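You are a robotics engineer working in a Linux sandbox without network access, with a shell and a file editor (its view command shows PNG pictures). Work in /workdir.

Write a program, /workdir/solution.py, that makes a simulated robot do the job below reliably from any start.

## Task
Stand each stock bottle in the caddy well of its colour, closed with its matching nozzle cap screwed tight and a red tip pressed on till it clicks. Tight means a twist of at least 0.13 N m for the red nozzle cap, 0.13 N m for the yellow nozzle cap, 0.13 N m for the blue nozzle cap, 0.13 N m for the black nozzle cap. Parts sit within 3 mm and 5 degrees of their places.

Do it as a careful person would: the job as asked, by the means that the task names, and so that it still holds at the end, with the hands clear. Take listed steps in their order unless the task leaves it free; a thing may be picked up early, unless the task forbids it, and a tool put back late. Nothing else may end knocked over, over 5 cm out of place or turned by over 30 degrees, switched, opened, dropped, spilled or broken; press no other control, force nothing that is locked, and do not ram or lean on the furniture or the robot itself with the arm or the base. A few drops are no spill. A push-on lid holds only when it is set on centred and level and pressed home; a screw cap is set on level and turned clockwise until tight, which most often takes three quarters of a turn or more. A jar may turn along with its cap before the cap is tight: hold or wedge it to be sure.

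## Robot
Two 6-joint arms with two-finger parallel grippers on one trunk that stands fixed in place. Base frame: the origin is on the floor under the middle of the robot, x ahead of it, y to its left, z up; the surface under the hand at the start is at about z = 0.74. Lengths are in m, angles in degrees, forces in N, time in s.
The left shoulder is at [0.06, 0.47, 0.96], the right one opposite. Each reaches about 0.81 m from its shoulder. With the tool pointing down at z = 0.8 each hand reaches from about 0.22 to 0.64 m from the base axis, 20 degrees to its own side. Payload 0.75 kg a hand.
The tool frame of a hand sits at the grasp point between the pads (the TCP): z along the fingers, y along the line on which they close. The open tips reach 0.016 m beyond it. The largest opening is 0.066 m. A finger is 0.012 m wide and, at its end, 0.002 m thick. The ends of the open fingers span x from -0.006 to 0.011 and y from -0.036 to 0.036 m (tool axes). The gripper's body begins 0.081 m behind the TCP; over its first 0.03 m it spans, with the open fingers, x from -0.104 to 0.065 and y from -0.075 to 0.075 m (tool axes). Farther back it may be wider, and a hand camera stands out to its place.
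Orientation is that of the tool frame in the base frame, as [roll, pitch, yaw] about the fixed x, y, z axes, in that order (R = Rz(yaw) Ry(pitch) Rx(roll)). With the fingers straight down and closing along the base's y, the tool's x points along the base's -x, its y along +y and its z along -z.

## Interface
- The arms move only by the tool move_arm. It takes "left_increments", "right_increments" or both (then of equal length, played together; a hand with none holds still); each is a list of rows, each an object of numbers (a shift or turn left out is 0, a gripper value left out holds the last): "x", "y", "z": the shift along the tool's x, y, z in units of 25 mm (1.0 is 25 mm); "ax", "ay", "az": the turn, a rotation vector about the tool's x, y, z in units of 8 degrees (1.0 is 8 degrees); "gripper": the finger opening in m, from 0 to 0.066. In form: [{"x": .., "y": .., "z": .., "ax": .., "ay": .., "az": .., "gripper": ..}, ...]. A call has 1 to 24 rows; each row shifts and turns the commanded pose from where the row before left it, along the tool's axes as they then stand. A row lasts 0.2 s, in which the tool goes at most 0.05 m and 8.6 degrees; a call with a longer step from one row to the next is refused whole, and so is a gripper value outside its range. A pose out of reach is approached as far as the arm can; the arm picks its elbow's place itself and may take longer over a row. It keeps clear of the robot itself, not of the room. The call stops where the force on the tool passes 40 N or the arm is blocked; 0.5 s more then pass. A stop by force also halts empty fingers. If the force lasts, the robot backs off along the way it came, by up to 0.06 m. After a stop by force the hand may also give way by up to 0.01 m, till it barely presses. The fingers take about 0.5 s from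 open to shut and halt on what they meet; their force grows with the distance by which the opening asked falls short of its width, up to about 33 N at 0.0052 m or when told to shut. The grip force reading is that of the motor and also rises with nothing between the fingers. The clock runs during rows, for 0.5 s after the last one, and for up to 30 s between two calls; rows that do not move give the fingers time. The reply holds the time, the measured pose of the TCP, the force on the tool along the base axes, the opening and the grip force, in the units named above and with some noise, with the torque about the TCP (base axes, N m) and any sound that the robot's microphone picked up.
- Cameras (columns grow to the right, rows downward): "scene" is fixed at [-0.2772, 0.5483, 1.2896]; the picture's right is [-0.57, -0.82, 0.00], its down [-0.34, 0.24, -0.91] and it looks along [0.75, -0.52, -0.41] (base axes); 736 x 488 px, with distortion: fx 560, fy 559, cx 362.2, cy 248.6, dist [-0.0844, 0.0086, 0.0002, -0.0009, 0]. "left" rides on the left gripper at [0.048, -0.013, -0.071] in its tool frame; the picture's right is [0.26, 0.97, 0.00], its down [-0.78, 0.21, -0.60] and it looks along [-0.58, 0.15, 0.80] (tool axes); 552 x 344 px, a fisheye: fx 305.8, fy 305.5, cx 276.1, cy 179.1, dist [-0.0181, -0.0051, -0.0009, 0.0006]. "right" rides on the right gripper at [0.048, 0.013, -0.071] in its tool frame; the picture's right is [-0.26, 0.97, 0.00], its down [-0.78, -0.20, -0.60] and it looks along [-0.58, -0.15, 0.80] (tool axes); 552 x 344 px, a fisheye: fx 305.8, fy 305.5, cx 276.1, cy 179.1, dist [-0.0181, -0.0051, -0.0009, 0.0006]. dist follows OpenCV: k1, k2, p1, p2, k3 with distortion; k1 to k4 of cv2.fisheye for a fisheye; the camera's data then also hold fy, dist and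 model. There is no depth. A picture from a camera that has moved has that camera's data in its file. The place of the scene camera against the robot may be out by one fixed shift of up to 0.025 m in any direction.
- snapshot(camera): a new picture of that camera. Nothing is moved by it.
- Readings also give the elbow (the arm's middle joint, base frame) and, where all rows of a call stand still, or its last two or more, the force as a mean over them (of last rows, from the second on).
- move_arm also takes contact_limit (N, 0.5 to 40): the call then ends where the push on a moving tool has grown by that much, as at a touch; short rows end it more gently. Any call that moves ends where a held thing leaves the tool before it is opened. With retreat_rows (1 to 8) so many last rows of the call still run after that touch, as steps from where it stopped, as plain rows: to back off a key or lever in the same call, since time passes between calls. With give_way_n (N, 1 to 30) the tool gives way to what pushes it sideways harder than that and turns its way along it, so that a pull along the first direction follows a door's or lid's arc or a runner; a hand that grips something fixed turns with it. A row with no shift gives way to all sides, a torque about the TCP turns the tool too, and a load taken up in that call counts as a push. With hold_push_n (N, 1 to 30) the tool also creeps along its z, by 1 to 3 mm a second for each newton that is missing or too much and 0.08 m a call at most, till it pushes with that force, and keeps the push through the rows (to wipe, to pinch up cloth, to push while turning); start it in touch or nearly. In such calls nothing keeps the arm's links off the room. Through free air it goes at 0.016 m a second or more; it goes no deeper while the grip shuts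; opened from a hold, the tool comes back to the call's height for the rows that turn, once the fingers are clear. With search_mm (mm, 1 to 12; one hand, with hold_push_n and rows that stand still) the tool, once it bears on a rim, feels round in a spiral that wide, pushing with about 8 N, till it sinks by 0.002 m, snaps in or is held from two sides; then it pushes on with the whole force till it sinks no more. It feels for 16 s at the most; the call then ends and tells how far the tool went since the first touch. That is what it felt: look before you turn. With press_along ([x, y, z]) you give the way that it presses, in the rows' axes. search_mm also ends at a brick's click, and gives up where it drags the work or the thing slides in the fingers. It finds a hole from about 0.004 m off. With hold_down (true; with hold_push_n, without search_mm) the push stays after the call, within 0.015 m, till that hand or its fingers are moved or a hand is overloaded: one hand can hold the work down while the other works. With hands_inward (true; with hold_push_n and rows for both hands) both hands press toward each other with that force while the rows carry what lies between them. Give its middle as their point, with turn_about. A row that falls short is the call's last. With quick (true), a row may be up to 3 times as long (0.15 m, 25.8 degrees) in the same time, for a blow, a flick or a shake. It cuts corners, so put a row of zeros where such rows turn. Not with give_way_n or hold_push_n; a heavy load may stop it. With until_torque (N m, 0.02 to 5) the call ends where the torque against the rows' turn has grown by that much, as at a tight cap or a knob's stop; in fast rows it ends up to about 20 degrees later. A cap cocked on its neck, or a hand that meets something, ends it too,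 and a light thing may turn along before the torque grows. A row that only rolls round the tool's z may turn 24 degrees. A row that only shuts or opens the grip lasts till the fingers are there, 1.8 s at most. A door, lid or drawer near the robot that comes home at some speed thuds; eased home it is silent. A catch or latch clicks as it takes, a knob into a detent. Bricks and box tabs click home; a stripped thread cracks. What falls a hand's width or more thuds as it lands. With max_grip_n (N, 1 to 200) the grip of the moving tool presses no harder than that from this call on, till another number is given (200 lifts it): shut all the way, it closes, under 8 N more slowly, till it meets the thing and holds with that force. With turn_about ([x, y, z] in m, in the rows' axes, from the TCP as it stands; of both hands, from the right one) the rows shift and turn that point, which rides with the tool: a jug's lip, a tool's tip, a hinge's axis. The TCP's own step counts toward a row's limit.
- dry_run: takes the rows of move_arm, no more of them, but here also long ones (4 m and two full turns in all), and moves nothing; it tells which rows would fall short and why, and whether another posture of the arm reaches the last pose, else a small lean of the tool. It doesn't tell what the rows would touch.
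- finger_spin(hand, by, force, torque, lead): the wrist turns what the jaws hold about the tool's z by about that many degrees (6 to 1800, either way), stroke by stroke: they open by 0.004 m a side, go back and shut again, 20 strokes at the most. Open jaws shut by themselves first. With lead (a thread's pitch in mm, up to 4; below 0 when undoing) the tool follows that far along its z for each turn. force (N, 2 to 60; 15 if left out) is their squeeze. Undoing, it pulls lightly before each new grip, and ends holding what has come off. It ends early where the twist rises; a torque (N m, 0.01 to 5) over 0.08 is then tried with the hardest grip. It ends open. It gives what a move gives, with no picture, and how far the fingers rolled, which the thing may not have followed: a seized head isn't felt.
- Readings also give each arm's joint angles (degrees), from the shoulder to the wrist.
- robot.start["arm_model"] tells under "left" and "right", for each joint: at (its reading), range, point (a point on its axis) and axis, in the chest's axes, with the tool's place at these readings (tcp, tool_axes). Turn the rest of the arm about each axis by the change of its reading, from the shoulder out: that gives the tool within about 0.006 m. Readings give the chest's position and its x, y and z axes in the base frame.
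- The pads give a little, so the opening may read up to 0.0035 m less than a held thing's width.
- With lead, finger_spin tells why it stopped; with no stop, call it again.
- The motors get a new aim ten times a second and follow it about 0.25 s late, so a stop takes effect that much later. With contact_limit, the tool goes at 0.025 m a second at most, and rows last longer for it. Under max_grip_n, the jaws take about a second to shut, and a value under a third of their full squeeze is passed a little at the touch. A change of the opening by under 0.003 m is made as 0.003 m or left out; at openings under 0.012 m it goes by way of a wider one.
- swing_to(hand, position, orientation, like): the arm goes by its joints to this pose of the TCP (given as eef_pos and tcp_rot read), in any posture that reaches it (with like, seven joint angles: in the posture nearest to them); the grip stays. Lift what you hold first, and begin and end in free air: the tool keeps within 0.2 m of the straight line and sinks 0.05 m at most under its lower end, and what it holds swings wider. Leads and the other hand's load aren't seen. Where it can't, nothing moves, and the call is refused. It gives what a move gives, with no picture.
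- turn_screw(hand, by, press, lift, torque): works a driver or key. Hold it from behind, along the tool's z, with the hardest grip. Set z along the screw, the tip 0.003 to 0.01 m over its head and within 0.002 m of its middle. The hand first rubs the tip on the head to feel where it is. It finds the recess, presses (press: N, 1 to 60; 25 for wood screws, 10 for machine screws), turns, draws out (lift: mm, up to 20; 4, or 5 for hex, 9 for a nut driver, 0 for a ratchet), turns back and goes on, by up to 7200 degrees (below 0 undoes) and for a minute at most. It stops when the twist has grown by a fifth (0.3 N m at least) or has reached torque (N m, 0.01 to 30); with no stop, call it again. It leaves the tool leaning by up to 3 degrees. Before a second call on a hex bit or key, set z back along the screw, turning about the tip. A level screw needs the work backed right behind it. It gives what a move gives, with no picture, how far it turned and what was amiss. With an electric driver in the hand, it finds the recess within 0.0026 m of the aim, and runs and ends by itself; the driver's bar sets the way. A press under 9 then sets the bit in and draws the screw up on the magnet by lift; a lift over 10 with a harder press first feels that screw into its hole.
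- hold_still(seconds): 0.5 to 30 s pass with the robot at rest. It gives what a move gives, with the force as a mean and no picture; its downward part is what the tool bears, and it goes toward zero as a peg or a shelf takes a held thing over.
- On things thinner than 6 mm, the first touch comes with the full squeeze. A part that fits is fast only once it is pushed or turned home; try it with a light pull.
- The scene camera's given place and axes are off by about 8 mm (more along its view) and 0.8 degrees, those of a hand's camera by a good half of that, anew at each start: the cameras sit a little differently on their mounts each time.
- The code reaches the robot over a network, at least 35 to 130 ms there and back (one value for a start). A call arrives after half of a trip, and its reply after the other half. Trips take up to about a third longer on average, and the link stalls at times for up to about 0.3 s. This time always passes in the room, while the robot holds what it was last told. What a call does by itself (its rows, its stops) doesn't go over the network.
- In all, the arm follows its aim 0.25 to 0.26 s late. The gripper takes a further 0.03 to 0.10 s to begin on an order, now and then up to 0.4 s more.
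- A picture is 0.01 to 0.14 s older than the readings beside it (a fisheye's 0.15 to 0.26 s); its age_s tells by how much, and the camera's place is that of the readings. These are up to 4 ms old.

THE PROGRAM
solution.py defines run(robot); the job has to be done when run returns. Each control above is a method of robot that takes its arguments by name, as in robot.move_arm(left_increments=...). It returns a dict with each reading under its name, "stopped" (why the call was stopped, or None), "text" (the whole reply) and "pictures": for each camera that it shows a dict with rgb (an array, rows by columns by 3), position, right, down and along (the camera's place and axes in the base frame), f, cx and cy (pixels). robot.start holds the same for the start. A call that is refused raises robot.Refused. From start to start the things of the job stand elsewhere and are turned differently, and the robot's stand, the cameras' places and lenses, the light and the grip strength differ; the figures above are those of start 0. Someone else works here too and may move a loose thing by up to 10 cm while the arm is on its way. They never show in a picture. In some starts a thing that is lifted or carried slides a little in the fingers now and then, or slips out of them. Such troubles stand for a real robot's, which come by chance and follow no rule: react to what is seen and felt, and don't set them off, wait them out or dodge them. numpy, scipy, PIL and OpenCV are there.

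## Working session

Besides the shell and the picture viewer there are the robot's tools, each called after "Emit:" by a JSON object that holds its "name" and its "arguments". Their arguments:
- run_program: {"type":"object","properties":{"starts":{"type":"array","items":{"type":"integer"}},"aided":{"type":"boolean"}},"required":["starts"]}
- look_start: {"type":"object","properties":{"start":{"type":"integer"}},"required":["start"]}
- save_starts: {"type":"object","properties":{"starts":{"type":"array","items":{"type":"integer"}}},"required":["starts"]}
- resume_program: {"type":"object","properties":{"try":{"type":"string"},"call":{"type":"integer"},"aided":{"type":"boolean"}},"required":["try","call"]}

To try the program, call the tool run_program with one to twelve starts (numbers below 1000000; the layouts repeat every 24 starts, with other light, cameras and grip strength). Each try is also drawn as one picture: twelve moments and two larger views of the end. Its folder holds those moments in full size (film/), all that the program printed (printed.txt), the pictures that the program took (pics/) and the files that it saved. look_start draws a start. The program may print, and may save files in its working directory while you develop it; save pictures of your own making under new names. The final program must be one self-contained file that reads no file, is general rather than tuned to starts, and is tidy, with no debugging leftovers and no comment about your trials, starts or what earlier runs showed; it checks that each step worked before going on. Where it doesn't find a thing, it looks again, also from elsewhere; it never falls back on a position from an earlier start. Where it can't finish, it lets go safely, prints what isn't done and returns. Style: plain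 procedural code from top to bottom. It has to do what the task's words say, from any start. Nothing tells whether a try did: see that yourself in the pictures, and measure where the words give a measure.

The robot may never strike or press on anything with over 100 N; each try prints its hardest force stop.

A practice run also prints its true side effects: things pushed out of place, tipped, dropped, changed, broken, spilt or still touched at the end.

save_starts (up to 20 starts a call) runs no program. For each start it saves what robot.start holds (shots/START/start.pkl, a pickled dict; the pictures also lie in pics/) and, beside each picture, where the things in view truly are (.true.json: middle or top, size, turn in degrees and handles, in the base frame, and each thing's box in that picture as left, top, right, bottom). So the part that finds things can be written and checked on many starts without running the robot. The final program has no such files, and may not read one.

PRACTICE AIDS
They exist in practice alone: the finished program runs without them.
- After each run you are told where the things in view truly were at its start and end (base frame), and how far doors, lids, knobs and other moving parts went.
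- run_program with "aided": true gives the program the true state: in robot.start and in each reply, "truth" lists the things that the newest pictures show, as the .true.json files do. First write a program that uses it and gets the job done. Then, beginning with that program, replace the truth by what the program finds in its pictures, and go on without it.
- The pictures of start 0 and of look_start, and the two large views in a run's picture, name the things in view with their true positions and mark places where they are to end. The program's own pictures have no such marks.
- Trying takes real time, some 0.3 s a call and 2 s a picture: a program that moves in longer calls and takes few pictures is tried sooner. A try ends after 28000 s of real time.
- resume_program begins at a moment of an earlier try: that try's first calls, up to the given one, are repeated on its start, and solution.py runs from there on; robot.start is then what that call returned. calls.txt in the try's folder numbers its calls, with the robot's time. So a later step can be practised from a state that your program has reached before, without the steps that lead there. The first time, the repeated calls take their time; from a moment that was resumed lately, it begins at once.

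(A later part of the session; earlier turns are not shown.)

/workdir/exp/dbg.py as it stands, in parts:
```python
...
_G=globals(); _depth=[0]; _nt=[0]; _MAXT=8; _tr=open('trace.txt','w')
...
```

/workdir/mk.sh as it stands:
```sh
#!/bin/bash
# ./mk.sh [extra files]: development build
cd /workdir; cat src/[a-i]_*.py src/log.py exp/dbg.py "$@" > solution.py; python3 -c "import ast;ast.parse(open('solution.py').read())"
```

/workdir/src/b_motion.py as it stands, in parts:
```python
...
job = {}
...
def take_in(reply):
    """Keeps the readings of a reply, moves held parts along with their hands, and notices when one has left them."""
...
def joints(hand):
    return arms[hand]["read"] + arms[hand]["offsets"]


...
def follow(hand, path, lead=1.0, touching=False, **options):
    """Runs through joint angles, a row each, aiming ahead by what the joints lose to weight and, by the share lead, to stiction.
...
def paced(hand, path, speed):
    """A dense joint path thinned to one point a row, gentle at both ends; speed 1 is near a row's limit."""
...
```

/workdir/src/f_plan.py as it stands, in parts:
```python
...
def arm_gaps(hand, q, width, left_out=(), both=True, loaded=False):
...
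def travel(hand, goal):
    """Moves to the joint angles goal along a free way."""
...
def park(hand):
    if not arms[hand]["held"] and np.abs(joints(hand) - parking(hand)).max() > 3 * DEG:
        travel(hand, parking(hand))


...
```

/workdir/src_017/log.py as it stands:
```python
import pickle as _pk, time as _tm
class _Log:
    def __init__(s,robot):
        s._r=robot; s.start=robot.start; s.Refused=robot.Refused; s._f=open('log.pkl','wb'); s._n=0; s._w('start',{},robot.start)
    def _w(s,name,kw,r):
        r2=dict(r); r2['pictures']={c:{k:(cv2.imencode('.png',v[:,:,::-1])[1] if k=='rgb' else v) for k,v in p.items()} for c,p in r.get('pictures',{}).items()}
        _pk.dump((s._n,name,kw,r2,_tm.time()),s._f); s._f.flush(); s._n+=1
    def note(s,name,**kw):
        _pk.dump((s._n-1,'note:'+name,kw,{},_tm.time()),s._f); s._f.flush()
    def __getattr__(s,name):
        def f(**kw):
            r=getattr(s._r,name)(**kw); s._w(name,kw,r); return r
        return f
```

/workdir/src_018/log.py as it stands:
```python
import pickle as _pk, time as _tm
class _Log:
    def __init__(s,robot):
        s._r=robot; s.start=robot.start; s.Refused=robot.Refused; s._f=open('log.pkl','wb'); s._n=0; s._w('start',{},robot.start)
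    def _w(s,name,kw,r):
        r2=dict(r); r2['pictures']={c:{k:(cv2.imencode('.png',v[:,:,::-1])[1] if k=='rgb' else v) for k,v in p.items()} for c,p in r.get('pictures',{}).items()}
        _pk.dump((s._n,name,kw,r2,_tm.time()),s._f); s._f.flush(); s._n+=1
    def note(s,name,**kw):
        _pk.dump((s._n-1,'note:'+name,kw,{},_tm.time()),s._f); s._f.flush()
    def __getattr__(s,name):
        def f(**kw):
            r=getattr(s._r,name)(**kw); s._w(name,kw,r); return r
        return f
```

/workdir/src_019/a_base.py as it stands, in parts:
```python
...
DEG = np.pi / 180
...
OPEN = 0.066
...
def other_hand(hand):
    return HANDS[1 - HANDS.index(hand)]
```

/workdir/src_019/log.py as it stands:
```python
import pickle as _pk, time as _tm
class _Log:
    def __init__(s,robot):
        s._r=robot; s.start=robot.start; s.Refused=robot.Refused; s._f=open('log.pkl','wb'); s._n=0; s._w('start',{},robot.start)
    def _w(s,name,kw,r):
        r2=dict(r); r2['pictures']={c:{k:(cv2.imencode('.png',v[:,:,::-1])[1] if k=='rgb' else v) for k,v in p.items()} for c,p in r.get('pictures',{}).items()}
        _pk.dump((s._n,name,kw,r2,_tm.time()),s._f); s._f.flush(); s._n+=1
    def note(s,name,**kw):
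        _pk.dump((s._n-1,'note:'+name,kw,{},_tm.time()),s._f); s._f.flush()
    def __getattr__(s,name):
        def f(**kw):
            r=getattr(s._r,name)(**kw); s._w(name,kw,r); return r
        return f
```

```bash
cd /workdir; cat src/e_things.py
```

```text
# ---------------------------------------------------------------- finding the parts

def along_axis(thing, height):
    return thing["p"] + height * thing["axis"]


def middle(thing):
    return along_axis(thing, BODY[thing["kind"]] / 2)


def length(thing):
    return PROFILE[thing["kind"]][-1, 0]


def hull_points(thing, count=16):
    rings = [ring_directions(count) * radius + EZ * height for height, radius in PROFILE[thing["kind"]][1:-1]]
    return thing["p"] + np.vstack(rings) @ turn_onto(EZ, thing["axis"]).T


def beyond_edge(fixture, half, points):
    return (np.abs((points - world[fixture][0]) @ world[fixture][1])[..., :2] - half).max(-1)


def ground(points):
    return np.where(beyond_edge("board", BOARD_HALF, points) < 0, BOARD_Z, TABLE_Z)


def resting_height(kind, axis):
    """How high the middle of a part with this axis is over its lowest point."""
    height, radius = PROFILE[kind].T
    return np.max((BODY[kind] / 2 - height) * axis[2] + radius * norm(axis[:2]))


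def outline(thing, eye, spacing):
    """The outline of a part as seen from eye: points, tangents, outward directions, and which bound its colour."""
    profile, a = PROFILE[thing["kind"]], thing["axis"]
    level = (eye - thing["p"]) @ a
    toward = eye - along_axis(thing, level)
    frame = np.array([unit(toward), np.cross(a, unit(toward)), a])
    view = (eye - thing["p"]) @ frame.T
    normals = unit(np.diff(profile, axis=0)) * [1, -1]
    limits = normals[:, 0] * profile[:-1, 1] - normals[:, 1] * (level - profile[:-1, 0])
    parts = []
    for k, ((sideways, upward), (height, radius)) in enumerate(zip(normals, profile)):
        if abs(limits[k]) < sideways * view[0]:
            for angle in np.arccos(limits[k] / (sideways * view[0])) * np.array([1, -1]):
                out = np.array([np.cos(angle), np.sin(angle), 0])
                points, tangents = line_points(*[z * EZ + r * out for z, r in profile[k:k + 2]], spacing)
                parts.append((points, tangents, 0 * points + sideways * out + upward * EZ))
        if radius > 0:
            out = ring_directions(int(2 * np.pi * radius / spacing) + 6)
            below, above = (normals[j, 0] * view[0] * out[:, 0] > limits[j] for j in (k - 1, k))
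            painted = thing["kind"] == "bottle" and abs(height - BODY["bottle"]) < 1e-6
            out, mean = out[above if painted else below != above], (0, 1) if painted else normals[k - 1] + normals[k]
            parts.append((height * EZ + radius * out, np.cross(EZ, out), mean[0] * out + mean[1] * EZ))
    points, tangents, outward = map(np.vstack, zip(*parts))
    rays = points[:, None] + unit(view - points)[:, None] * np.linspace(-2, 2, 20)[:, None] * RADIUS[thing["kind"]]
    within = norm(rays[..., :2]) < np.interp(rays[..., 2], *profile[1:-1].T, left=0, right=0) - 0.0008
    shown = ~within.any(1) | ((outward[:, 2] == 1) & (outward[:, 0] == 0))
    coloured = (points[:, 2] < BODY["bottle"] + 1e-6)[shown]
    return thing["p"] + points[shown] @ frame, tangents[shown] @ frame, outward[shown] @ frame, coloured


def view_of(thing, shot):
    """The clear view of a shot, without what stands between the camera and this part."""
    clear, (p, R) = shot["clear"].copy(), world["caddy"]
    for other in other_things(thing):
        if norm(middle(other) - shot["at"]) < norm(middle(thing) - shot["at"]):
            blot(clear, shot, hull_points(other), 1)
    ends = (np.array([middle(thing), shot["at"]]) - p) @ R
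    if not ((ends > [*CADDY_HALF, 0]).all(0).any() or (ends[:, :2] < -CADDY_HALF).all(0).any()):
        blot(clear, shot, caddy_corners(), 1)
    return clear


def thing_misses(thing, shot, clear, reach):
    radius, pixel = RADIUS[thing["kind"]], norm(middle(thing) - shot["at"]) / shot["focus"][0]
    points, along, outward, coloured = outline(thing, shot["at"], max(3.5 * pixel, radius / 8))
    J, miss, weight = edge_misses(shot, points, along, outward, reach, middle(thing), shot["maps"][thing["colour"]], clear,
                                  np.where(coloured, 0.25, 0.6), radius / pixel * (0.35 if thing["kind"] == "bottle" else 0.05))
    inner, outer = (project(shot, points + share * radius * unit(outward)) for share in (-0.35, 0.3))
    contrast = sample(shot["maps"][thing["colour"]], inner) * sample(clear, inner) - sample(shot["maps"][thing["colour"]], outer)
    sunk = (beyond_edge("caddy", CADDY_HALF, points) < 0) & ((points - world["caddy"][0]) @ world["caddy"][1][:, 2] < 0.004)
    return J, miss, np.where(sunk, -1, weight), coloured, contrast


def views_of(thing, shots, most=8):
    """The nearest shots that show some of the part, each with its clear view."""
    views = []
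    for shot in sorted(shots, key=lambda shot: norm(middle(thing) - shot["at"])):
        pixels = project(shot, hull_points(thing, 8))
        if len(views) < most and sample(shot["clear"], pixels).mean() > 0.1:
            clear = view_of(thing, shot)
            if sample(clear, pixels).mean() > 0.1:
                views.append((shot, clear))
    return views


def reach_for(thing, shot, slack):
    """The pixels within which to seek the edges of a part that may be off by slack."""
    return int(min(3 + slack * shot["focus"][0] / norm(middle(thing) - shot["at"]), 40))


def fit(thing, views, spread, frame=np.eye(3), slack=0.005):
    """The part moved to where its outline meets the edges in the views, with how well they agree then.

    spread tells how far it may shift and turn along the axes of frame, slack how far off the edges may be at first.
    """
    thing, total, axes = dict(thing, agreement=0, contrast=0, evidence=0, match=0, shown=0), np.zeros(6), np.kron(np.eye(2), frame)
    if not views:
        return thing
    for share in (1, 0.7, 0.5, 0.3, 0.15, 0):
        reaches = [reach_for(thing, shot, share * slack) for shot, _ in views]
        J, miss, weight, coloured, contrast = map(np.concatenate, zip(*[thing_misses(thing, *view, reach) for view, reach in zip(views, reaches)]))
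        change = robust_step(J @ axes, miss, weight, np.array(spread), -total, max(reaches))
        total += change
        thing["p"], thing["axis"] = shifted((thing["p"], thing["axis"]), axes @ change, middle(thing))
    left, shown = miss - J @ axes @ change, weight >= 0
    met = np.clip(weight / 0.5, 0, 1) * np.exp(-0.5 * (left / 1.3) ** 2)
    thing["shown"] = shown.sum()
    thing["match"] = np.sum((weight > 0.12) & (np.abs(left) < 2)) / (shown.sum() + 5)
    thing["agreement"] = met[shown & coloured].sum() / (np.sum(shown & coloured) + 5)
    thing["contrast"] = contrast[shown & coloured].sum() / (np.sum(shown & coloured) + 5)
    thing["evidence"] = np.sum((met - 0.4 + (contrast - 0.2) * coloured)[shown])
    return thing


def rested(thing):
    """The part laid exactly on board or table, if it stands or lies flat there."""
    kind, axis = thing["kind"], thing["axis"]
    flat = EZ if axis[2] > 0.7 else unit(unit(axis * [1, 1, 0]) - EZ * 0.05 * (kind == "tip"))
    centre = np.r_[middle(thing)[:2], ground(middle(thing)) + resting_height(kind, flat)]
    if angle_between(axis, flat) > (10 if kind == "tip" else 5) * DEG or norm(centre - middle(thing)) > 0.004:
        return thing
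    return dict(thing, p=centre - flat * BODY[kind] / 2, axis=flat)


def votes(maps, points):
    """How much the points look like the colour, over the shots that show them."""
    seen = sum(sample(image, project(shot, points)) for shot, image in maps)
    return seen[..., 0] / (seen[..., 1] + 0.3)


def likely_poses(part, shots, centre, extent):
    """A few poses, well apart, in which the part would fill a patch of its colour and no more."""
    kind, radius, half, maps = part["kind"], RADIUS[part["kind"]], BODY[part["kind"]] / 2, []
    for shot in shots:
        clear = shot["clear"].copy()
        for corners in [caddy_corners()] + [hull_points(other) for other in other_things(part)]:
            blot(clear, shot, corners, 1)
        maps.append((shot, np.dstack([shot["maps"][part["colour"]] * clear, clear])))
    grid = np.stack(np.meshgrid(*[np.arange(c - e, c + e, 0.45 * radius) for c, e in zip(centre[:2], extent)], [0.0]), -1)[:, :, 0]
    grid[..., 2] = ground(grid)
    allowed = (beyond_edge("caddy", CADDY_HALF, grid) > 0.5 * radius) & (grid[..., 0] > world["board"][0][0] - 0.21)
    ring = ring_directions(6)
    inner = np.vstack([0.55 * radius * ring[k::2] + z * half * EZ for k, z in ((0, -0.75), (1, 0), (0, 0.75))])
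    outer = np.vstack([1.7 * radius * ring[k::2] + z * half * EZ for k, z in ((0, -0.5), (1, 0.5))]
                      + [0.5 * radius * ring[::2] + z * (half + 0.7 * radius) * EZ for z in (-1, 1)])
    found = []
    for tilt in {"bottle": (0, 50, 90), "cap": (0, 20, 90, 140), "tip": (0, 55, 93, 130)}[kind]:
        axes = np.sin(tilt * DEG) * ring_directions(16 if tilt else 1) + np.cos(tilt * DEG) * EZ
        places = grid + resting_height(kind, axes[0]) * EZ
        near = votes(maps, places)
        standing_out = (near - cv2.blur(near, (11, 11))) * allowed
        standing_out *= standing_out > 0.5 * cv2.dilate(standing_out, np.ones((7, 7)))
        places = places.reshape(-1, 3)[np.argsort(-standing_out.ravel())[:400]]
        turns = np.array([turn_onto(EZ, axis).T for axis in axes])
        fills, spills = (votes(maps, places[:, None, None] + points @ turns).mean(-1) for points in (inner, outer))
        scores = (fills - 0.9 * spills).ravel()
        for _ in range(3 if tilt else 6):
            best = scores.argmax()
            place, axis = places[best // len(axes)], axes[best % len(axes)]
            found.append((scores[best], dict(part, p=place - half * axis, axis=axis)))
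            scores[np.repeat(norm(places - place) < (2 if tilt else 0.8) * radius, len(axes))] = -1
    top = max(score for score, _ in found)
    return [pose for score, pose in found if score > max(0.08, 0.5 * top)]


def turned_round(thing):
    """The part as it would lie with its ends exchanged."""
    axis = thing["axis"] * [-1, -1, 1 if is_flat(thing) else -1]
    return dict(thing, p=middle(thing) - axis * BODY[thing["kind"]] / 2, axis=axis)


def is_flat(thing):
    return abs(thing["axis"][2]) < 0.06 or thing["axis"][2] > 0.999


def refit(thing, shots):
    """The best fit of a part that rests at its place or, if it fits poorly there, a little beside it."""
    spread = [0.005, 0.005, 0.0003, 0.005, 0.005, 0.3] if is_flat(thing) else [0.004, 0.004, 0.001, 0.04, 0.04, 0.2]
    best = fit(thing, views_of(thing, shots), spread, slack=0.006)
    if best["shown"] > 15 and best["match"] < 0.75:
        for shift in np.vstack([0.007 * ring_directions(6), 0.015 * ring_directions(12)]):
            guess = dict(thing, p=thing["p"] + shift)
            seen = fit(guess, views_of(guess, shots), spread)
            if seen["evidence"] > best["evidence"] + 3 and seen["match"] > max(best["match"], 0.6):
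                best = seen
    return best


def best_fit(thing, shots, slack):
    """The best of the fits for a part as guessed, on the other side of the board's edge and, if it lies, the other way round."""
    views, lying, flat = views_of(thing, shots), abs(thing["axis"][2]) < 0.7 and thing["kind"] != "cap", is_flat(thing)
    spread = [0.01, 0.01, 0.0005, 0.01, 0.01, 0.3] if flat else [0.01, 0.01, 0.002, 0.1, 0.1, 0.3]
    fits = [fit(thing, views, spread, slack=slack)]
    if flat and abs(beyond_edge("board", BOARD_HALF, middle(fits[0]))) < RADIUS[thing["kind"]]:
        level = middle(thing)[2] - resting_height(thing["kind"], thing["axis"])
        step = (BOARD_Z - TABLE_Z) * np.sign(BOARD_Z + TABLE_Z - 2 * level)
        fits.append(fit(dict(fits[0], p=fits[0]["p"] + step * EZ), views, spread, slack=slack))
        fits = [max(fits, key=lambda entry: entry["evidence"])]
    if lying:
        fits.append(fit(turned_round(fits[0]), views, spread, slack=0.003))
    best = max(fits, key=lambda entry: entry["evidence"])
    return rested(best) if flat else best


def well_floor(colour):
    p, R = world["caddy"]
    return p + R @ (WELLS[COLOURS.index(colour)] - WELL_DEPTH * EZ), R[:, 2]


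def perches(part):
    """The places and axes off the ground that a part may have: in a well, on a neck or on a nozzle."""
    if part["kind"] == "bottle":
        return [well_floor(colour) for colour in COLOURS]
    below, height = ("bottle", CAP_SET) if part["kind"] == "cap" else ("cap", TIP_HOME + 0.003)
    return [(along_axis(thing, height), thing["axis"]) for thing in things if thing["kind"] == below and thing["axis"][2] > 0.9 and not thing["riders"]]


def plausible(thing, least=0.6):
    """Seen from above a bottle shows little of its colour, so edges all along its outline make up for that."""
    return thing["agreement"] + max(thing["match"] - 0.7, 0) > least and thing["contrast"] > (0.08 if thing["match"] > 0.8 else 0.15)


def search(part, shots, centres, extent, least=0.6):
    """The part where the shots show it best within regions round these centres, or None."""
    poses = [pose for centre in centres for pose in likely_poses(part, shots, centre, extent)]
    poses += [dict(part, p=p, axis=axis) for p, axis in perches(part)]
    if "p" in part:
        poses.append(refit(part, shots))
    fits = [best_fit(pose, shots, 0.6 * RADIUS[part["kind"]]) for pose in poses]
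    found = max((entry for entry in fits if plausible(entry, least)), key=lambda entry: entry["evidence"], default=None)
    return found and best_fit(found, shots, 0.002)
```

```bash
cd /workdir; cat > exp/x_swing.py <<'E'
def _run(robot):
    job.update(robot=robot, gone=[]); take_in(robot.start); rng=np.random.default_rng(1); sw=swing
    def sw2(h,q):
        a=joints(h); t=job['reply']['t']; r=sw(h,q); print(h[0],(a/DEG).round(0),(q/DEG).round(0),((joints(h)-q)/DEG).round(1),'%.1f'%(r['t']-t),r['stopped']); return r
    _G['swing']=sw2
    for h,s in (('left',-1),('right',1)):
        park(other_hand(h)); n=0
        while n<7:
            q=rng.uniform([20,-10,80,-40,-60,-130],[55,30,125,40,-20,130])*DEG*[s,1,1,1,1,1]
            if arm_gaps(h,q,OPEN).min()<0.04: continue
            n+=1
            travel(h,q)
            if n%3==0:
                z=q.copy(); z[4]=0
                if arm_gaps(h,z,OPEN).min()>0.02: follow(h,paced(h,np.linspace(joints(h),z,10),1))
            park(h)
    print('ok')
E
./mk.sh exp/x_swing.py
```

```text
(no output)
```

Emit:
{"name": "run_program", "arguments": {"starts": [120,127], "aided": true}}

```text
start 120: the program ran to its end; ended at 166 s after 44 calls; force stops 0; side effects: none; picture: runs/020_start120/film.png
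truly, at the start (base frame, m): bottle caddy middle [0.493, -0.015, 0.773], turned -90.0 degrees; red stock bottle middle [0.617, 0.413, 0.766], turned -27.0 degrees; yellow stock bottle middle [0.41, 0.289, 0.83], turned 9.0 degrees; blue stock bottle middle [0.48, 0.21, 0.83], turned 177.0 degrees; black stock bottle middle [0.359, 0.176, 0.83], turned 140.0 degrees; red nozzle cap middle [0.344, -0.271, 0.763], turned -27.0 degrees; red nozzle tip middle [0.356, 0.083, 0.755], turned -148.0 degrees; yellow nozzle cap middle [0.5, -0.295, 0.766], turned 90.0 degrees; red nozzle tip middle [0.383, 0.011, 0.755], turned 106.0 degrees; blue nozzle cap middle [0.423, -0.311, 0.766], turned -114.0 degrees; red nozzle tip middle [0.39, 0.118, 0.755], turned -36.0 degrees; black nozzle cap middle [0.543, -0.236, 0.766], turned -29.0 degrees; red nozzle tip middle [0.46, -0.202, 0.755], turned 52.0 degrees; grey work board middle [0.455, -0.015, 0.744], turned -90.0 degrees; stock leaflet middle [0.73, 0.029, 0.873], turned -82.0 degrees
truly, at the end (base frame, m): bottle caddy middle [0.493, -0.015, 0.773], turned -90.0 degrees; red stock bottle middle [0.617, 0.413, 0.766], turned -27.0 degrees; yellow stock bottle middle [0.41, 0.289, 0.83], turned 9.0 degrees; blue stock bottle middle [0.48, 0.21, 0.83], turned 177.0 degrees; black stock bottle middle [0.359, 0.176, 0.83], turned 140.0 degrees; red nozzle cap middle [0.344, -0.271, 0.763], turned -27.0 degrees; red nozzle tip middle [0.356, 0.083, 0.755], turned -148.0 degrees; yellow nozzle cap middle [0.5, -0.295, 0.766], turned 90.0 degrees; red nozzle tip middle [0.383, 0.011, 0.755], turned 106.0 degrees; blue nozzle cap middle [0.423, -0.311, 0.766], turned -114.0 degrees; red nozzle tip middle [0.39, 0.118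, 0.755], turned -36.0 degrees; black nozzle cap middle [0.543, -0.236, 0.766], turned -29.0 degrees; red nozzle tip middle [0.46, -0.202, 0.755], turned 52.0 degrees
l [-38.  -5. 108.  23.   0. 107.] [-35.  -9. 109.  20.  13.  91.] [-0.3  0.5 -0.5  0.2 -0.3  0.3] 1.2 None
r [ 30. -10. 109.  23.  -0. -62.] [ 28. -13. 110.  20.  13. -52.] [ 0.5  0.5 -0.3 -0.5 -0.7  0.4] 1.1 None
r [ 44.  -3.  98. -44.   0. -17.] [ 40.  -7. 100. -38.  13. -12.] [ 0.2  0.6 -0.4 -0.1 -0.4 -0.2] 1.1 None
ok
END t=166 0 of 4

start 127: the program ran to its end; ended at 163 s after 44 calls; force stops 0; side effects: none; picture: runs/020_start127/film.png
truly, at the start (base frame, m): bottle caddy middle [0.543, -0.015, 0.773], turned -90.0 degrees; red stock bottle middle [0.567, 0.299, 0.83], turned 120.0 degrees; yellow stock bottle middle [0.468, 0.424, 0.765], turned 2.0 degrees; blue stock bottle middle [0.555, 0.189, 0.83], turned -86.0 degrees; black stock bottle middle [0.406, 0.179, 0.83], turned -164.0 degrees; red nozzle cap middle [0.43, -0.287, 0.766], turned -136.0 degrees; red nozzle tip middle [0.463, 0.141, 0.755], turned 100.0 degrees; yellow nozzle cap middle [0.5, -0.294, 0.766], turned -127.0 degrees; red nozzle tip middle [0.412, 0.029, 0.755], turned 99.0 degrees; blue nozzle cap middle [0.356, -0.268, 0.757], turned -44.0 degrees; red nozzle tip middle [0.41, 0.128, 0.755], turned 84.0 degrees; black nozzle cap middle [0.55, -0.22, 0.766], turned 90.0 degrees; red nozzle tip middle [0.446, -0.074, 0.755], turned 54.0 degrees; grey work board middle [0.505, -0.015, 0.744], turned -90.0 degrees
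truly, at the end (base frame, m): bottle caddy middle [0.543, -0.015, 0.773], turned -90.0 degrees; red stock bottle middle [0.567, 0.299, 0.83], turned 120.0 degrees; yellow stock bottle middle [0.468, 0.424, 0.765], turned 2.0 degrees; blue stock bottle middle [0.555, 0.189, 0.83], turned -86.0 degrees; black stock bottle middle [0.406, 0.179, 0.83], turned -164.0 degrees; red nozzle cap middle [0.43, -0.287, 0.766], turned -136.0 degrees; red nozzle tip middle [0.463, 0.141, 0.755], turned 100.0 degrees; yellow nozzle cap middle [0.5, -0.294, 0.766], turned -127.0 degrees; red nozzle tip middle [0.412, 0.029, 0.755], turned 99.0 degrees; blue nozzle cap middle [0.356, -0.268, 0.757], turned -44.0 degrees; red nozzle tip middle [0.41, 0.128, 0.755], turned 84.0 degrees; black nozzle cap middle [0.55, -0.22, 0.766], turned 90.0 degrees; red nozzle tip middle [0.446, -0.074, 0.755], turned 54.0 degrees
l [-38.  -5. 108.  18.  -0. 113.] [-35.  -9. 109.  16.  13.  96.] [-0.2  0.6 -0.3  0.6 -0.7 -0.3] 1.2 None
r [ 30. -10. 109.  20.   0. -59.] [ 28. -13. 110.  17.  13. -49.] [ 0.3  0.6 -0.4  0.9 -0.6 -1. ] 1.1 None
r [ 44.  -3.  98. -42.  -0. -18.] [ 40.  -7. 100. -36.  13. -14.] [ 0.2  0.7 -0.6  0.3 -0.3 -0.9] 1.0 None
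ok
END t=163 0 of 4
```

```bash
cd /workdir; ./mk.sh; rm -rf src_021; cp -r src src_021
```

```text
(no output)
```

Emit:
{"name": "run_program", "arguments": {"starts": [148,149,154,155,157,159,160,161,162,163,165,122], "aided": true}}

```text
start 148: the program ran to its end; ended at 1609 s after 804 calls; force stops 0; side effects: none; picture: runs/021_start148/film.png
truly, at the start (base frame, m): bottle caddy middle [0.493, -0.015, 0.773], turned -90.0 degrees; red stock bottle middle [0.665, 0.348, 0.766], turned -87.0 degrees; yellow stock bottle middle [0.418, 0.268, 0.83], turned -76.0 degrees; blue stock bottle middle [0.525, 0.186, 0.83], turned -32.0 degrees; black stock bottle middle [0.406, 0.169, 0.83], turned 92.0 degrees; red nozzle cap middle [0.451, -0.235, 0.766], turned 175.0 degrees; red nozzle tip middle [0.389, -0.014, 0.755], turned -13.0 degrees; yellow nozzle cap middle [0.509, -0.273, 0.766], turned -9.0 degrees; red nozzle tip middle [0.418, 0.017, 0.755], turned -53.0 degrees; blue nozzle cap middle [0.319, -0.263, 0.757], turned -74.0 degrees; red nozzle tip middle [0.384, 0.11, 0.755], turned 33.0 degrees; black nozzle cap middle [0.549, -0.218, 0.766], turned 84.0 degrees; red nozzle tip middle [0.382, -0.152, 0.755], turned -1.0 degrees; grey work board middle [0.455, -0.015, 0.744], turned -90.0 degrees
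truly, at the end (base frame, m): bottle caddy middle [0.493, -0.015, 0.773], turned -90.0 degrees; red stock bottle middle [0.5, 0.097, 0.838], turned -102.0 degrees; yellow stock bottle middle [0.5, 0.022, 0.838], turned -95.0 degrees; blue stock bottle middle [0.5, -0.053, 0.838], turned -92.0 degrees; black stock bottle middle [0.5, -0.128, 0.838], turned 49.0 degrees; red nozzle cap middle [0.5, 0.097, 0.925], turned 130.0 degrees; red nozzle tip middle [0.5, -0.128, 0.938], turned 126.0 degrees; yellow nozzle cap middle [0.5, 0.022, 0.925], turned -66.0 degrees; red nozzle tip middle [0.5, -0.053, 0.938], turned 118.0 degrees; blue nozzle cap middle [0.5, -0.053, 0.925], turned -151.0 degrees; red nozzle tip middle [0.5, 0.022, 0.938], turned 112.0 degrees; black nozzle cap middle [0.5, -0.128, 0.925], turned -98.0 degrees; red nozzle tip middle [0.5, 0.097, 0.938], turned -122.0 degrees
END t=1609 4 of 4

start 149: the program ran to its end; ended at 1637 s after 855 calls; force stops 0; side effects: none; picture: runs/021_start149/film.png
truly, at the start (base frame, m): bottle caddy middle [0.493, -0.015, 0.773], turned -90.0 degrees; red stock bottle middle [0.549, 0.265, 0.83], turned -10.0 degrees; yellow stock bottle middle [0.415, 0.301, 0.83], turned 61.0 degrees; blue stock bottle middle [0.505, 0.189, 0.83], turned -86.0 degrees; black stock bottle middle [0.371, 0.228, 0.83], turned 90.0 degrees; red nozzle cap middle [0.396, -0.303, 0.766], turned 18.0 degrees; red nozzle tip middle [0.416, 0.111, 0.755], turned 74.0 degrees; yellow nozzle cap middle [0.46, -0.303, 0.766], turned 119.0 degrees; red nozzle tip middle [0.369, 0.004, 0.755], turned -30.0 degrees; blue nozzle cap middle [0.314, -0.257, 0.757], turned 159.0 degrees; red nozzle tip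 middle [0.366, 0.101, 0.755], turned -65.0 degrees; black nozzle cap middle [0.541, -0.232, 0.766], turned -41.0 degrees; red nozzle tip middle [0.334, -0.12, 0.746], turned 175.0 degrees; grey work board middle [0.455, -0.015, 0.744], turned -90.0 degrees
truly, at the end (base frame, m): bottle caddy middle [0.493, -0.015, 0.773], turned -90.0 degrees; red stock bottle middle [0.501, 0.099, 0.838], turned -36.0 degrees; yellow stock bottle middle [0.501, 0.024, 0.838], turned 80.0 degrees; blue stock bottle middle [0.502, -0.052, 0.838], turned -79.0 degrees; black stock bottle middle [0.5, -0.127, 0.838], turned 19.0 degrees; red nozzle cap middle [0.501, 0.099, 0.925], turned -18.0 degrees; red nozzle tip middle [0.502, -0.052, 0.938], turned 150.0 degrees; yellow nozzle cap middle [0.501, 0.024, 0.925], turned 119.0 degrees; red nozzle tip middle [0.5, -0.127, 0.938], turned -75.0 degrees; blue nozzle cap middle [0.502, -0.052, 0.925], turned 174.0 degrees; red nozzle tip middle [0.501, 0.099, 0.938], turned 105.0 degrees; black nozzle cap middle [0.5, -0.127, 0.925], turned 138.0 degrees; red nozzle tip middle [0.501, 0.024, 0.938], turned 88.0 degrees
Trouble: the blue cap is not where it was.
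END t=1637 4 of 4

start 154: the program ran to its end; ended at 1636 s after 840 calls; force stops 0; side effects: none; picture: runs/021_start154/film.png
truly, at the start (base frame, m): bottle caddy middle [0.543, -0.015, 0.773], turned -90.0 degrees; red stock bottle middle [0.58, 0.302, 0.83], turned 13.0 degrees; yellow stock bottle middle [0.412, 0.293, 0.83], turned -131.0 degrees; blue stock bottle middle [0.555, 0.189, 0.83], turned -86.0 degrees; black stock bottle middle [0.423, 0.169, 0.83], turned -131.0 degrees; red nozzle cap middle [0.368, -0.306, 0.757], turned 133.0 degrees; red nozzle tip middle [0.384, -0.024, 0.746], turned 134.0 degrees; yellow nozzle cap middle [0.353, -0.219, 0.757], turned -30.0 degrees; red nozzle tip middle [0.468, 0.003, 0.755], turned -70.0 degrees; blue nozzle cap middle [0.455, -0.289, 0.766], turned -102.0 degrees; red nozzle tip middle [0.415, 0.006, 0.755], turned 43.0 degrees; black nozzle cap middle [0.579, -0.249, 0.766], turned -49.0 degrees; grey work board middle [0.505, -0.015, 0.744], turned -90.0 degrees
truly, at the end (base frame, m): bottle caddy middle [0.543, -0.015, 0.773], turned -90.0 degrees; red stock bottle middle [0.551, 0.098, 0.838], turned -23.0 degrees; yellow stock bottle middle [0.551, 0.023, 0.838], turned -47.0 degrees; blue stock bottle middle [0.551, -0.054, 0.838], turned -149.0 degrees; black stock bottle middle [0.55, -0.128, 0.838], turned 102.0 degrees; red nozzle cap middle [0.551, 0.098, 0.925], turned 74.0 degrees; red nozzle tip middle [0.551, 0.023, 0.938], turned -69.0 degrees; yellow nozzle cap middle [0.551, 0.023, 0.925], turned -13.0 degrees; red nozzle tip middle [0.55, -0.128, 0.938], turned -164.0 degrees; blue nozzle cap middle [0.551, -0.054, 0.925], turned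 -146.0 degrees; red nozzle tip middle [0.551, -0.054, 0.938], turned 159.0 degrees; black nozzle cap middle [0.55, -0.128, 0.925], turned 115.0 degrees; red nozzle tip middle [0.551, 0.098, 0.938], turned 92.0 degrees
END t=1636 4 of 4

start 155: the program ran to its end; ended at 1548 s after 806 calls; force stops 0; side effects: none; picture: runs/021_start155/film.png
truly, at the start (base frame, m): bottle caddy middle [0.543, -0.015, 0.773], turned -90.0 degrees; red stock bottle middle [0.51, 0.301, 0.83], turned -112.0 degrees; yellow stock bottle middle [0.412, 0.262, 0.83], turned -3.0 degrees; blue stock bottle middle [0.57, 0.192, 0.83], turned 66.0 degrees; black stock bottle middle [0.455, 0.189, 0.83], turned -80.0 degrees; red nozzle cap middle [0.541, -0.3, 0.766], turned -57.0 degrees; red nozzle tip middle [0.45, 0.124, 0.755], turned 106.0 degrees; yellow nozzle cap middle [0.586, -0.234, 0.766], turned -115.0 degrees; red nozzle tip middle [0.476, 0.075, 0.755], turned 82.0 degrees; blue nozzle cap middle [0.462, -0.307, 0.766], turned -75.0 degrees; red nozzle tip middle [0.428, -0.037, 0.755], turned -33.0 degrees; black nozzle cap middle [0.392, -0.28, 0.762], turned -20.0 degrees; red nozzle tip middle [0.505, -0.19, 0.755], turned -6.0 degrees; grey work board middle [0.505, -0.015, 0.744], turned -90.0 degrees
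truly, at the end (base frame, m): bottle caddy middle [0.543, -0.015, 0.773], turned -90.0 degrees; red stock bottle middle [0.551, 0.097, 0.838], turned -171.0 degrees; yellow stock bottle middle [0.551, 0.023, 0.838], turned -27.0 degrees; blue stock bottle middle [0.551, -0.053, 0.838], turned -62.0 degrees; black stock bottle middle [0.551, -0.128, 0.838], turned -98.0 degrees; red nozzle cap middle [0.551, 0.097, 0.925], turned -151.0 degrees; red nozzle tip middle [0.551, 0.097, 0.938], turned 69.0 degrees; yellow nozzle cap middle [0.551, 0.023, 0.925], turned 72.0 degrees; red nozzle tip middle [0.551, 0.023, 0.938], turned -159.0 degrees; blue nozzle cap middle [0.551, -0.053, 0.925], turned 111.0 degrees; red nozzle tip middle [0.551, -0.128, 0.938], turned -61.0 degrees; black nozzle cap middle [0.551, -0.128, 0.925], turned -56.0 degrees; red nozzle tip middle [0.551, -0.053, 0.938], turned 110.0 degrees
END t=1548 4 of 4

start 157: the program ran to its end; ended at 1699 s after 872 calls; force stops 0; side effects: none; picture: runs/021_start157/film.png
truly, at the start (base frame, m): bottle caddy middle [0.493, -0.115, 0.773], turned -90.0 degrees; red stock bottle middle [0.505, 0.172, 0.83], turned -98.0 degrees; yellow stock bottle middle [0.371, 0.313, 0.765], turned 0.0 degrees; blue stock bottle middle [0.532, 0.098, 0.83], turned -86.0 degrees; black stock bottle middle [0.445, 0.092, 0.83], turned -75.0 degrees; red nozzle cap middle [0.542, -0.322, 0.766], turned -175.0 degrees; red nozzle tip middle [0.332, -0.002, 0.746], turned 164.0 degrees; yellow nozzle cap middle [0.47, -0.411, 0.766], turned 48.0 degrees; red nozzle tip middle [0.343, -0.151, 0.746], turned -112.0 degrees; blue nozzle cap middle [0.301, -0.35, 0.757], turned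 -113.0 degrees; red nozzle tip middle [0.393, -0.131, 0.755], turned -43.0 degrees; black nozzle cap middle [0.385, -0.342, 0.766], turned -94.0 degrees; red nozzle tip middle [0.361, -0.266, 0.755], turned 20.0 degrees; grey work board middle [0.455, -0.115, 0.744], turned -90.0 degrees; stock leaflet middle [0.711, -0.135, 0.873], turned -89.0 degrees
truly, at the end (base frame, m): bottle caddy middle [0.493, -0.115, 0.773], turned -90.0 degrees; red stock bottle middle [0.501, -0.003, 0.838], turned 128.0 degrees; yellow stock bottle middle [0.5, -0.078, 0.838], turned 63.0 degrees; blue stock bottle middle [0.5, -0.152, 0.838], turned 136.0 degrees; black stock bottle middle [0.5, -0.227, 0.838], turned -139.0 degrees; red nozzle cap middle [0.501, -0.003, 0.925], turned 161.0 degrees; red nozzle tip middle [0.5, -0.152, 0.938], turned -97.0 degrees; yellow nozzle cap middle [0.5, -0.078, 0.925], turned -99.0 degrees; red nozzle tip middle [0.5, -0.078, 0.938], turned 74.0 degrees; blue nozzle cap middle [0.5, -0.152, 0.925], turned 89.0 degrees; red nozzle tip middle [0.5, -0.227, 0.938], turned -94.0 degrees; black nozzle cap middle [0.5, -0.227, 0.925], turned 168.0 degrees; red nozzle tip middle [0.501, -0.003, 0.938], turned 155.0 degrees
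Trouble: the yellow cap is not where it was.
END t=1699 4 of 4

start 159: the program ran to its end; ended at 1659 s after 852 calls; force stops 0; side effects: none; picture: runs/021_start159/film.png
truly, at the start (base frame, m): bottle caddy middle [0.493, -0.07, 0.773], turned -90.0 degrees; red stock bottle middle [0.507, 0.217, 0.83], turned -98.0 degrees; yellow stock bottle middle [0.423, 0.23, 0.83], turned -91.0 degrees; blue stock bottle middle [0.506, 0.134, 0.83], turned -86.0 degrees; black stock bottle middle [0.406, 0.135, 0.83], turned -80.0 degrees; red nozzle cap middle [0.339, -0.361, 0.762], turned -59.0 degrees; red nozzle tip middle [0.367, -0.084, 0.755], turned 30.0 degrees; yellow nozzle cap middle [0.501, -0.363, 0.766], turned 152.0 degrees; red nozzle tip middle [0.416, -0.06, 0.755], turned 75.0 degrees; blue nozzle cap middle [0.43, -0.323, 0.766], turned 90.0 degrees; red nozzle tip middle [0.309, -0.047, 0.746], turned 124.0 degrees; black nozzle cap middle [0.551, -0.274, 0.766], turned 126.0 degrees; red nozzle tip middle [0.42, -0.204, 0.755], turned 52.0 degrees; grey work board middle [0.455, -0.07, 0.744], turned -90.0 degrees; stock leaflet middle [0.749, -0.094, 0.873], turned -92.0 degrees; blue tie-dyed t-shirt middle [0.672, -0.554, 0.772], its own corners (two of the hem, then the upper outer ends) [[0.751, -0.549, 0.741], [0.679, -0.559, 0.741], [0.622, -0.456, 0.741], [0.727, -0.631, 0.741]], the middle of its top edge [0.588, -0.532, 0.745], 20% lying open
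truly, at the end (base frame, m): bottle caddy middle [0.493, -0.07, 0.773], turned -90.0 degrees; red stock bottle middle [0.504, 0.043, 0.838], turned -16.0 degrees; yellow stock bottle middle [0.501, -0.031, 0.838], turned 168.0 degrees; blue stock bottle middle [0.502, -0.108, 0.838], turned 5.0 degrees; black stock bottle middle [0.502, -0.183, 0.838], turned 153.0 degrees; red nozzle cap middle [0.504, 0.043, 0.925], turned -46.0 degrees; red nozzle tip middle [0.504, 0.043, 0.938], turned -3.0 degrees; yellow nozzle cap middle [0.501, -0.031, 0.925], turned 132.0 degrees; red nozzle tip middle [0.501, -0.031, 0.938], turned -74.0 degrees; blue nozzle cap middle [0.502, -0.108, 0.925], turned 142.0 degrees; red nozzle tip middle [0.502, -0.108, 0.938], turned -80.0 degrees; black nozzle cap middle [0.502, -0.183, 0.925], turned -71.0 degrees; red nozzle tip middle [0.502, -0.183, 0.938], turned -134.0 degrees
Trouble: the red tip is not where it was.
END t=1659 4 of 4

start 160: the program ran to its end; ended at 1748 s after 870 calls; force stops 0; side effects: sb black on the floor; picture: runs/021_start160/film.png
truly, at the start (base frame, m): bottle caddy middle [0.493, -0.015, 0.773], turned -90.0 degrees; red stock bottle middle [0.505, 0.272, 0.83], turned -98.0 degrees; yellow stock bottle middle [0.394, 0.288, 0.83], turned 163.0 degrees; blue stock bottle middle [0.505, 0.189, 0.83], turned -86.0 degrees; black stock bottle middle [0.405, 0.189, 0.83], turned -80.0 degrees; red nozzle cap middle [0.312, -0.313, 0.757], turned -136.0 degrees; red nozzle tip middle [0.344, 0.07, 0.746], turned 174.0 degrees; yellow nozzle cap middle [0.55, -0.294, 0.766], turned 125.0 degrees; red nozzle tip middle [0.387, 0.085, 0.755], turned -147.0 degrees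; blue nozzle cap middle [0.416, -0.272, 0.766], turned -174.0 degrees; red nozzle tip middle [0.387, 0.117, 0.755], turned -57.0 degrees; black nozzle cap middle [0.484, -0.222, 0.766], turned -171.0 degrees; red nozzle tip middle [0.345, 0.169, 0.746], turned -178.0 degrees; grey work board middle [0.455, -0.015, 0.744], turned -90.0 degrees; stock leaflet middle [0.701, 0.083, 0.873], turned -93.0 degrees
truly, at the end (base frame, m): bottle caddy middle [0.494, -0.015, 0.773], turned -90.0 degrees; red stock bottle middle [0.502, 0.097, 0.838], turned -132.0 degrees; yellow stock bottle middle [0.502, 0.024, 0.838], turned 149.0 degrees; blue stock bottle middle [0.501, -0.053, 0.838], turned -107.0 degrees; black stock bottle middle [0.564, -0.45, 0.026], turned -94.0 degrees; red nozzle cap middle [0.502, 0.097, 0.925], turned 145.0 degrees; red nozzle tip middle [0.795, -0.357, 0.746], turned -28.0 degrees; yellow nozzle cap middle [0.502, 0.024, 0.925], turned -128.0 degrees; red nozzle tip middle [0.502, 0.024, 0.938], turned -152.0 degrees; blue nozzle cap middle [0.501, -0.053, 0.925], turned 112.0 degrees; red nozzle tip middle [0.502, 0.097, 0.938], turned 95.0 degrees; black nozzle cap middle [0.32, -0.062, 0.757], turned 116.0 degrees; red nozzle tip middle [0.501, -0.053, 0.938], turned 130.0 degrees
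Trouble: the black bottle is not where it was.
Trouble: the blue cap is not where it was.
Trouble: the red tip has slipped out of the fingers.
Not done: the black bottle.
END t=1748 3 of 4

start 161: the program ran to its end; ended at 1603 s after 827 calls; force stops 0; side effects: none; picture: runs/021_start161/film.png
truly, at the start (base frame, m): bottle caddy middle [0.493, -0.065, 0.773], turned -90.0 degrees; red stock bottle middle [0.511, 0.364, 0.765], turned -179.0 degrees; yellow stock bottle middle [0.37, 0.228, 0.83], turned -82.0 degrees; blue stock bottle middle [0.672, 0.135, 0.765], turned 89.0 degrees; black stock bottle middle [0.405, 0.139, 0.83], turned -80.0 degrees; red nozzle cap middle [0.544, -0.345, 0.766], turned 138.0 degrees; red nozzle tip middle [0.343, -0.025, 0.746], turned -140.0 degrees; yellow nozzle cap middle [0.454, -0.284, 0.766], turned -87.0 degrees; red nozzle tip middle [0.343, 0.089, 0.746], turned 156.0 degrees; blue nozzle cap middle [0.514, -0.285, 0.766], turned 0.0 degrees; red nozzle tip middle [0.34, -0.086, 0.746], turned -155.0 degrees; black nozzle cap middle [0.3, -0.289, 0.757], turned 82.0 degrees; red nozzle tip middle [0.377, -0.125, 0.755], turned 27.0 degrees; grey work board middle [0.455, -0.065, 0.744], turned -90.0 degrees; stock leaflet middle [0.747, -0.105, 0.873], turned -90.0 degrees
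truly, at the end (base frame, m): bottle caddy middle [0.493, -0.065, 0.773], turned -90.0 degrees; red stock bottle middle [0.502, 0.047, 0.838], turned 120.0 degrees; yellow stock bottle middle [0.501, -0.027, 0.838], turned -92.0 degrees; blue stock bottle middle [0.501, -0.103, 0.838], turned 158.0 degrees; black stock bottle middle [0.502, -0.179, 0.838], turned -116.0 degrees; red nozzle cap middle [0.502, 0.047, 0.925], turned 164.0 degrees; red nozzle tip middle [0.501, -0.103, 0.938], turned 23.0 degrees; yellow nozzle cap middle [0.501, -0.027, 0.925], turned -160.0 degrees; red nozzle tip middle [0.502, 0.047, 0.938], turned -118.0 degrees; blue nozzle cap middle [0.501, -0.103, 0.925], turned -134.0 degrees; red nozzle tip middle [0.502, -0.179, 0.938], turned -145.0 degrees; black nozzle cap middle [0.502, -0.179, 0.925], turned -9.0 degrees; red nozzle tip middle [0.501, -0.027, 0.938], turned -138.0 degrees
END t=1603 4 of 4

start 162: the program ran to its end; ended at 1565 s after 783 calls; force stops 0; side effects: none; picture: runs/021_start162/film.png
truly, at the start (base frame, m): bottle caddy middle [0.496, -0.014, 0.773], turned -92.0 degrees; red stock bottle middle [0.518, 0.273, 0.83], turned -100.0 degrees; yellow stock bottle middle [0.395, 0.292, 0.83], turned -71.0 degrees; blue stock bottle middle [0.515, 0.19, 0.83], turned -88.0 degrees; black stock bottle middle [0.415, 0.194, 0.83], turned -82.0 degrees; red nozzle cap middle [0.382, -0.304, 0.766], turned -105.0 degrees; red nozzle tip middle [0.376, -0.031, 0.755], turned -52.0 degrees; yellow nozzle cap middle [0.516, -0.287, 0.766], turned 103.0 degrees; red nozzle tip middle [0.371, 0.137, 0.755], turned -149.0 degrees; blue nozzle cap middle [0.455, -0.254, 0.766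], turned -105.0 degrees; red nozzle tip middle [0.406, -0.026, 0.755], turned 119.0 degrees; black nozzle cap middle [0.533, -0.218, 0.766], turned 107.0 degrees; red nozzle tip middle [0.359, -0.144, 0.755], turned -114.0 degrees; grey work board middle [0.458, -0.012, 0.744], turned -92.0 degrees; stock leaflet middle [0.744, -0.061, 0.873], turned -76.0 degrees
truly, at the end (base frame, m): bottle caddy middle [0.496, -0.014, 0.773], turned -92.0 degrees; red stock bottle middle [0.509, 0.098, 0.838], turned -120.0 degrees; yellow stock bottle middle [0.504, 0.025, 0.838], turned -82.0 degrees; blue stock bottle middle [0.502, -0.052, 0.838], turned 81.0 degrees; black stock bottle middle [0.499, -0.126, 0.838], turned -129.0 degrees; red nozzle cap middle [0.509, 0.098, 0.925], turned -159.0 degrees; red nozzle tip middle [0.502, -0.052, 0.938], turned 119.0 degrees; yellow nozzle cap middle [0.504, 0.025, 0.925], turned 54.0 degrees; red nozzle tip middle [0.499, -0.126, 0.938], turned 139.0 degrees; blue nozzle cap middle [0.502, -0.052, 0.925], turned 42.0 degrees; red nozzle tip middle [0.504, 0.025, 0.938], turned 160.0 degrees; black nozzle cap middle [0.499, -0.126, 0.925], turned -87.0 degrees; red nozzle tip middle [0.509, 0.098, 0.938], turned -84.0 degrees
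END t=1565 4 of 4

start 163: the program ran to its end; ended at 1624 s after 859 calls; force stops 0; side effects: none; picture: runs/021_start163/film.png
truly, at the start (base frame, m): bottle caddy middle [0.543, -0.115, 0.773], turned -90.0 degrees; red stock bottle middle [0.712, 0.235, 0.766], turned -89.0 degrees; yellow stock bottle middle [0.437, 0.186, 0.83], turned -85.0 degrees; blue stock bottle middle [0.492, 0.095, 0.83], turned 71.0 degrees; black stock bottle middle [0.526, 0.318, 0.765], turned 0.0 degrees; red nozzle cap middle [0.476, -0.411, 0.766], turned -80.0 degrees; red nozzle tip middle [0.393, -0.148, 0.746], turned 160.0 degrees; yellow nozzle cap middle [0.358, -0.375, 0.757], turned -37.0 degrees; red nozzle tip middle [0.427, -0.146, 0.755], turned 9.0 degrees; blue nozzle cap middle [0.539, -0.405, 0.766], turned -50.0 degrees; red nozzle tip middle [0.432, -0.028, 0.755], turned -20.0 degrees; black nozzle cap middle [0.622, -0.355, 0.762], turned -131.0 degrees; red nozzle tip middle [0.428, 0.049, 0.755], turned 124.0 degrees; grey work board middle [0.505, -0.115, 0.744], turned -90.0 degrees
truly, at the end (base frame, m): bottle caddy middle [0.543, -0.115, 0.773], turned -90.0 degrees; red stock bottle middle [0.551, -0.002, 0.838], turned -87.0 degrees; yellow stock bottle middle [0.551, -0.078, 0.838], turned -115.0 degrees; blue stock bottle middle [0.552, -0.153, 0.838], turned 49.0 degrees; black stock bottle middle [0.55, -0.227, 0.838], turned -67.0 degrees; red nozzle cap middle [0.551, -0.002, 0.925], turned -122.0 degrees; red nozzle tip middle [0.55, -0.227, 0.938], turned -98.0 degrees; yellow nozzle cap middle [0.551, -0.078, 0.925], turned -108.0 degrees; red nozzle tip middle [0.551, -0.078, 0.938], turned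 -123.0 degrees; blue nozzle cap middle [0.552, -0.153, 0.925], turned -103.0 degrees; red nozzle tip middle [0.551, -0.002, 0.938], turned -132.0 degrees; black nozzle cap middle [0.55, -0.227, 0.925], turned -84.0 degrees; red nozzle tip middle [0.552, -0.153, 0.938], turned 142.0 degrees
END t=1624 4 of 4

start 165: the program ran to its end; ended at 1649 s after 858 calls; force stops 0; side effects: none; picture: runs/021_start165/film.png
truly, at the start (base frame, m): bottle caddy middle [0.445, -0.066, 0.773], turned -93.0 degrees; red stock bottle middle [0.444, 0.254, 0.83], turned 72.0 degrees; yellow stock bottle middle [0.372, 0.225, 0.83], turned -95.0 degrees; blue stock bottle middle [0.506, 0.131, 0.83], turned 78.0 degrees; black stock bottle middle [0.339, 0.144, 0.83], turned 66.0 degrees; red nozzle cap middle [0.321, -0.333, 0.766], turned 130.0 degrees; red nozzle tip middle [0.382, 0.032, 0.755], turned -113.0 degrees; yellow nozzle cap middle [0.421, -0.364, 0.766], turned -116.0 degrees; red nozzle tip middle [0.324, -0.054, 0.755], turned 57.0 degrees; blue nozzle cap middle [0.37, -0.267, 0.766], turned -24.0 degrees; red nozzle tip middle [0.341, 0.032, 0.755], turned -174.0 degrees; black nozzle cap middle [0.473, -0.274, 0.766], turned 87.0 degrees; red nozzle tip middle [0.265, -0.124, 0.746], turned -69.0 degrees; grey work board middle [0.408, -0.064, 0.744], turned -93.0 degrees
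truly, at the end (base frame, m): bottle caddy middle [0.446, -0.066, 0.773], turned -93.0 degrees; red stock bottle middle [0.46, 0.045, 0.838], turned 149.0 degrees; yellow stock bottle middle [0.455, -0.031, 0.838], turned 37.0 degrees; blue stock bottle middle [0.452, -0.103, 0.838], turned -1.0 degrees; black stock bottle middle [0.447, -0.178, 0.838], turned 123.0 degrees; red nozzle cap middle [0.46, 0.045, 0.925], turned 71.0 degrees; red nozzle tip middle [0.447, -0.178, 0.938], turned -86.0 degrees; yellow nozzle cap middle [0.455, -0.031, 0.925], turned -24.0 degrees; red nozzle tip middle [0.46, 0.045, 0.938], turned -126.0 degrees; blue nozzle cap middle [0.452, -0.103, 0.925], turned 28.0 degrees; red nozzle tip middle [0.452, -0.103, 0.938], turned -179.0 degrees; black nozzle cap middle [0.447, -0.178, 0.925], turned -29.0 degrees; red nozzle tip middle [0.455, -0.031, 0.938], turned 122.0 degrees
Trouble: the black cap is not where it was.
END t=1649 4 of 4

start 122: the program ran to its end; ended at 1714 s after 915 calls; force stops 0; side effects: none; picture: runs/021_start122/film.png
truly, at the start (base frame, m): bottle caddy middle [0.493, -0.015, 0.773], turned -90.0 degrees; red stock bottle middle [0.512, 0.295, 0.83], turned 15.0 degrees; yellow stock bottle middle [0.407, 0.408, 0.765], turned 2.0 degrees; blue stock bottle middle [0.505, 0.189, 0.83], turned -86.0 degrees; black stock bottle middle [0.361, 0.15, 0.83], turned -83.0 degrees; red nozzle cap middle [0.319, -0.314, 0.757], turned 78.0 degrees; red nozzle tip middle [0.415, 0.108, 0.755], turned -46.0 degrees; yellow nozzle cap middle [0.565, -0.266, 0.763], turned -26.0 degrees; red nozzle tip middle [0.422, 0.069, 0.755], turned 12.0 degrees; blue nozzle cap middle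 [0.378, -0.218, 0.766], turned 11.0 degrees; red nozzle tip middle [0.428, -0.022, 0.755], turned -36.0 degrees; black nozzle cap middle [0.443, -0.233, 0.766], turned -57.0 degrees; red nozzle tip middle [0.374, -0.149, 0.755], turned 1.0 degrees; grey work board middle [0.455, -0.015, 0.744], turned -90.0 degrees
truly, at the end (base frame, m): bottle caddy middle [0.493, -0.015, 0.773], turned -90.0 degrees; red stock bottle middle [0.502, 0.099, 0.838], turned 98.0 degrees; yellow stock bottle middle [0.501, 0.024, 0.838], turned -53.0 degrees; blue stock bottle middle [0.502, -0.052, 0.838], turned -51.0 degrees; black stock bottle middle [0.501, -0.127, 0.838], turned -121.0 degrees; red nozzle cap middle [0.502, 0.099, 0.925], turned 162.0 degrees; red nozzle tip middle [0.502, 0.099, 0.938], turned -127.0 degrees; yellow nozzle cap middle [0.501, 0.024, 0.925], turned -103.0 degrees; red nozzle tip middle [0.501, -0.127, 0.938], turned 114.0 degrees; blue nozzle cap middle [0.502, -0.052, 0.925], turned -36.0 degrees; red nozzle tip middle [0.501, 0.024, 0.938], turned 166.0 degrees; black nozzle cap middle [0.501, -0.127, 0.925], turned -154.0 degrees; red nozzle tip middle [0.502, -0.052, 0.938], turned -103.0 degrees
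Trouble: the red cap is not where it was.
END t=1714 4 of 4
```

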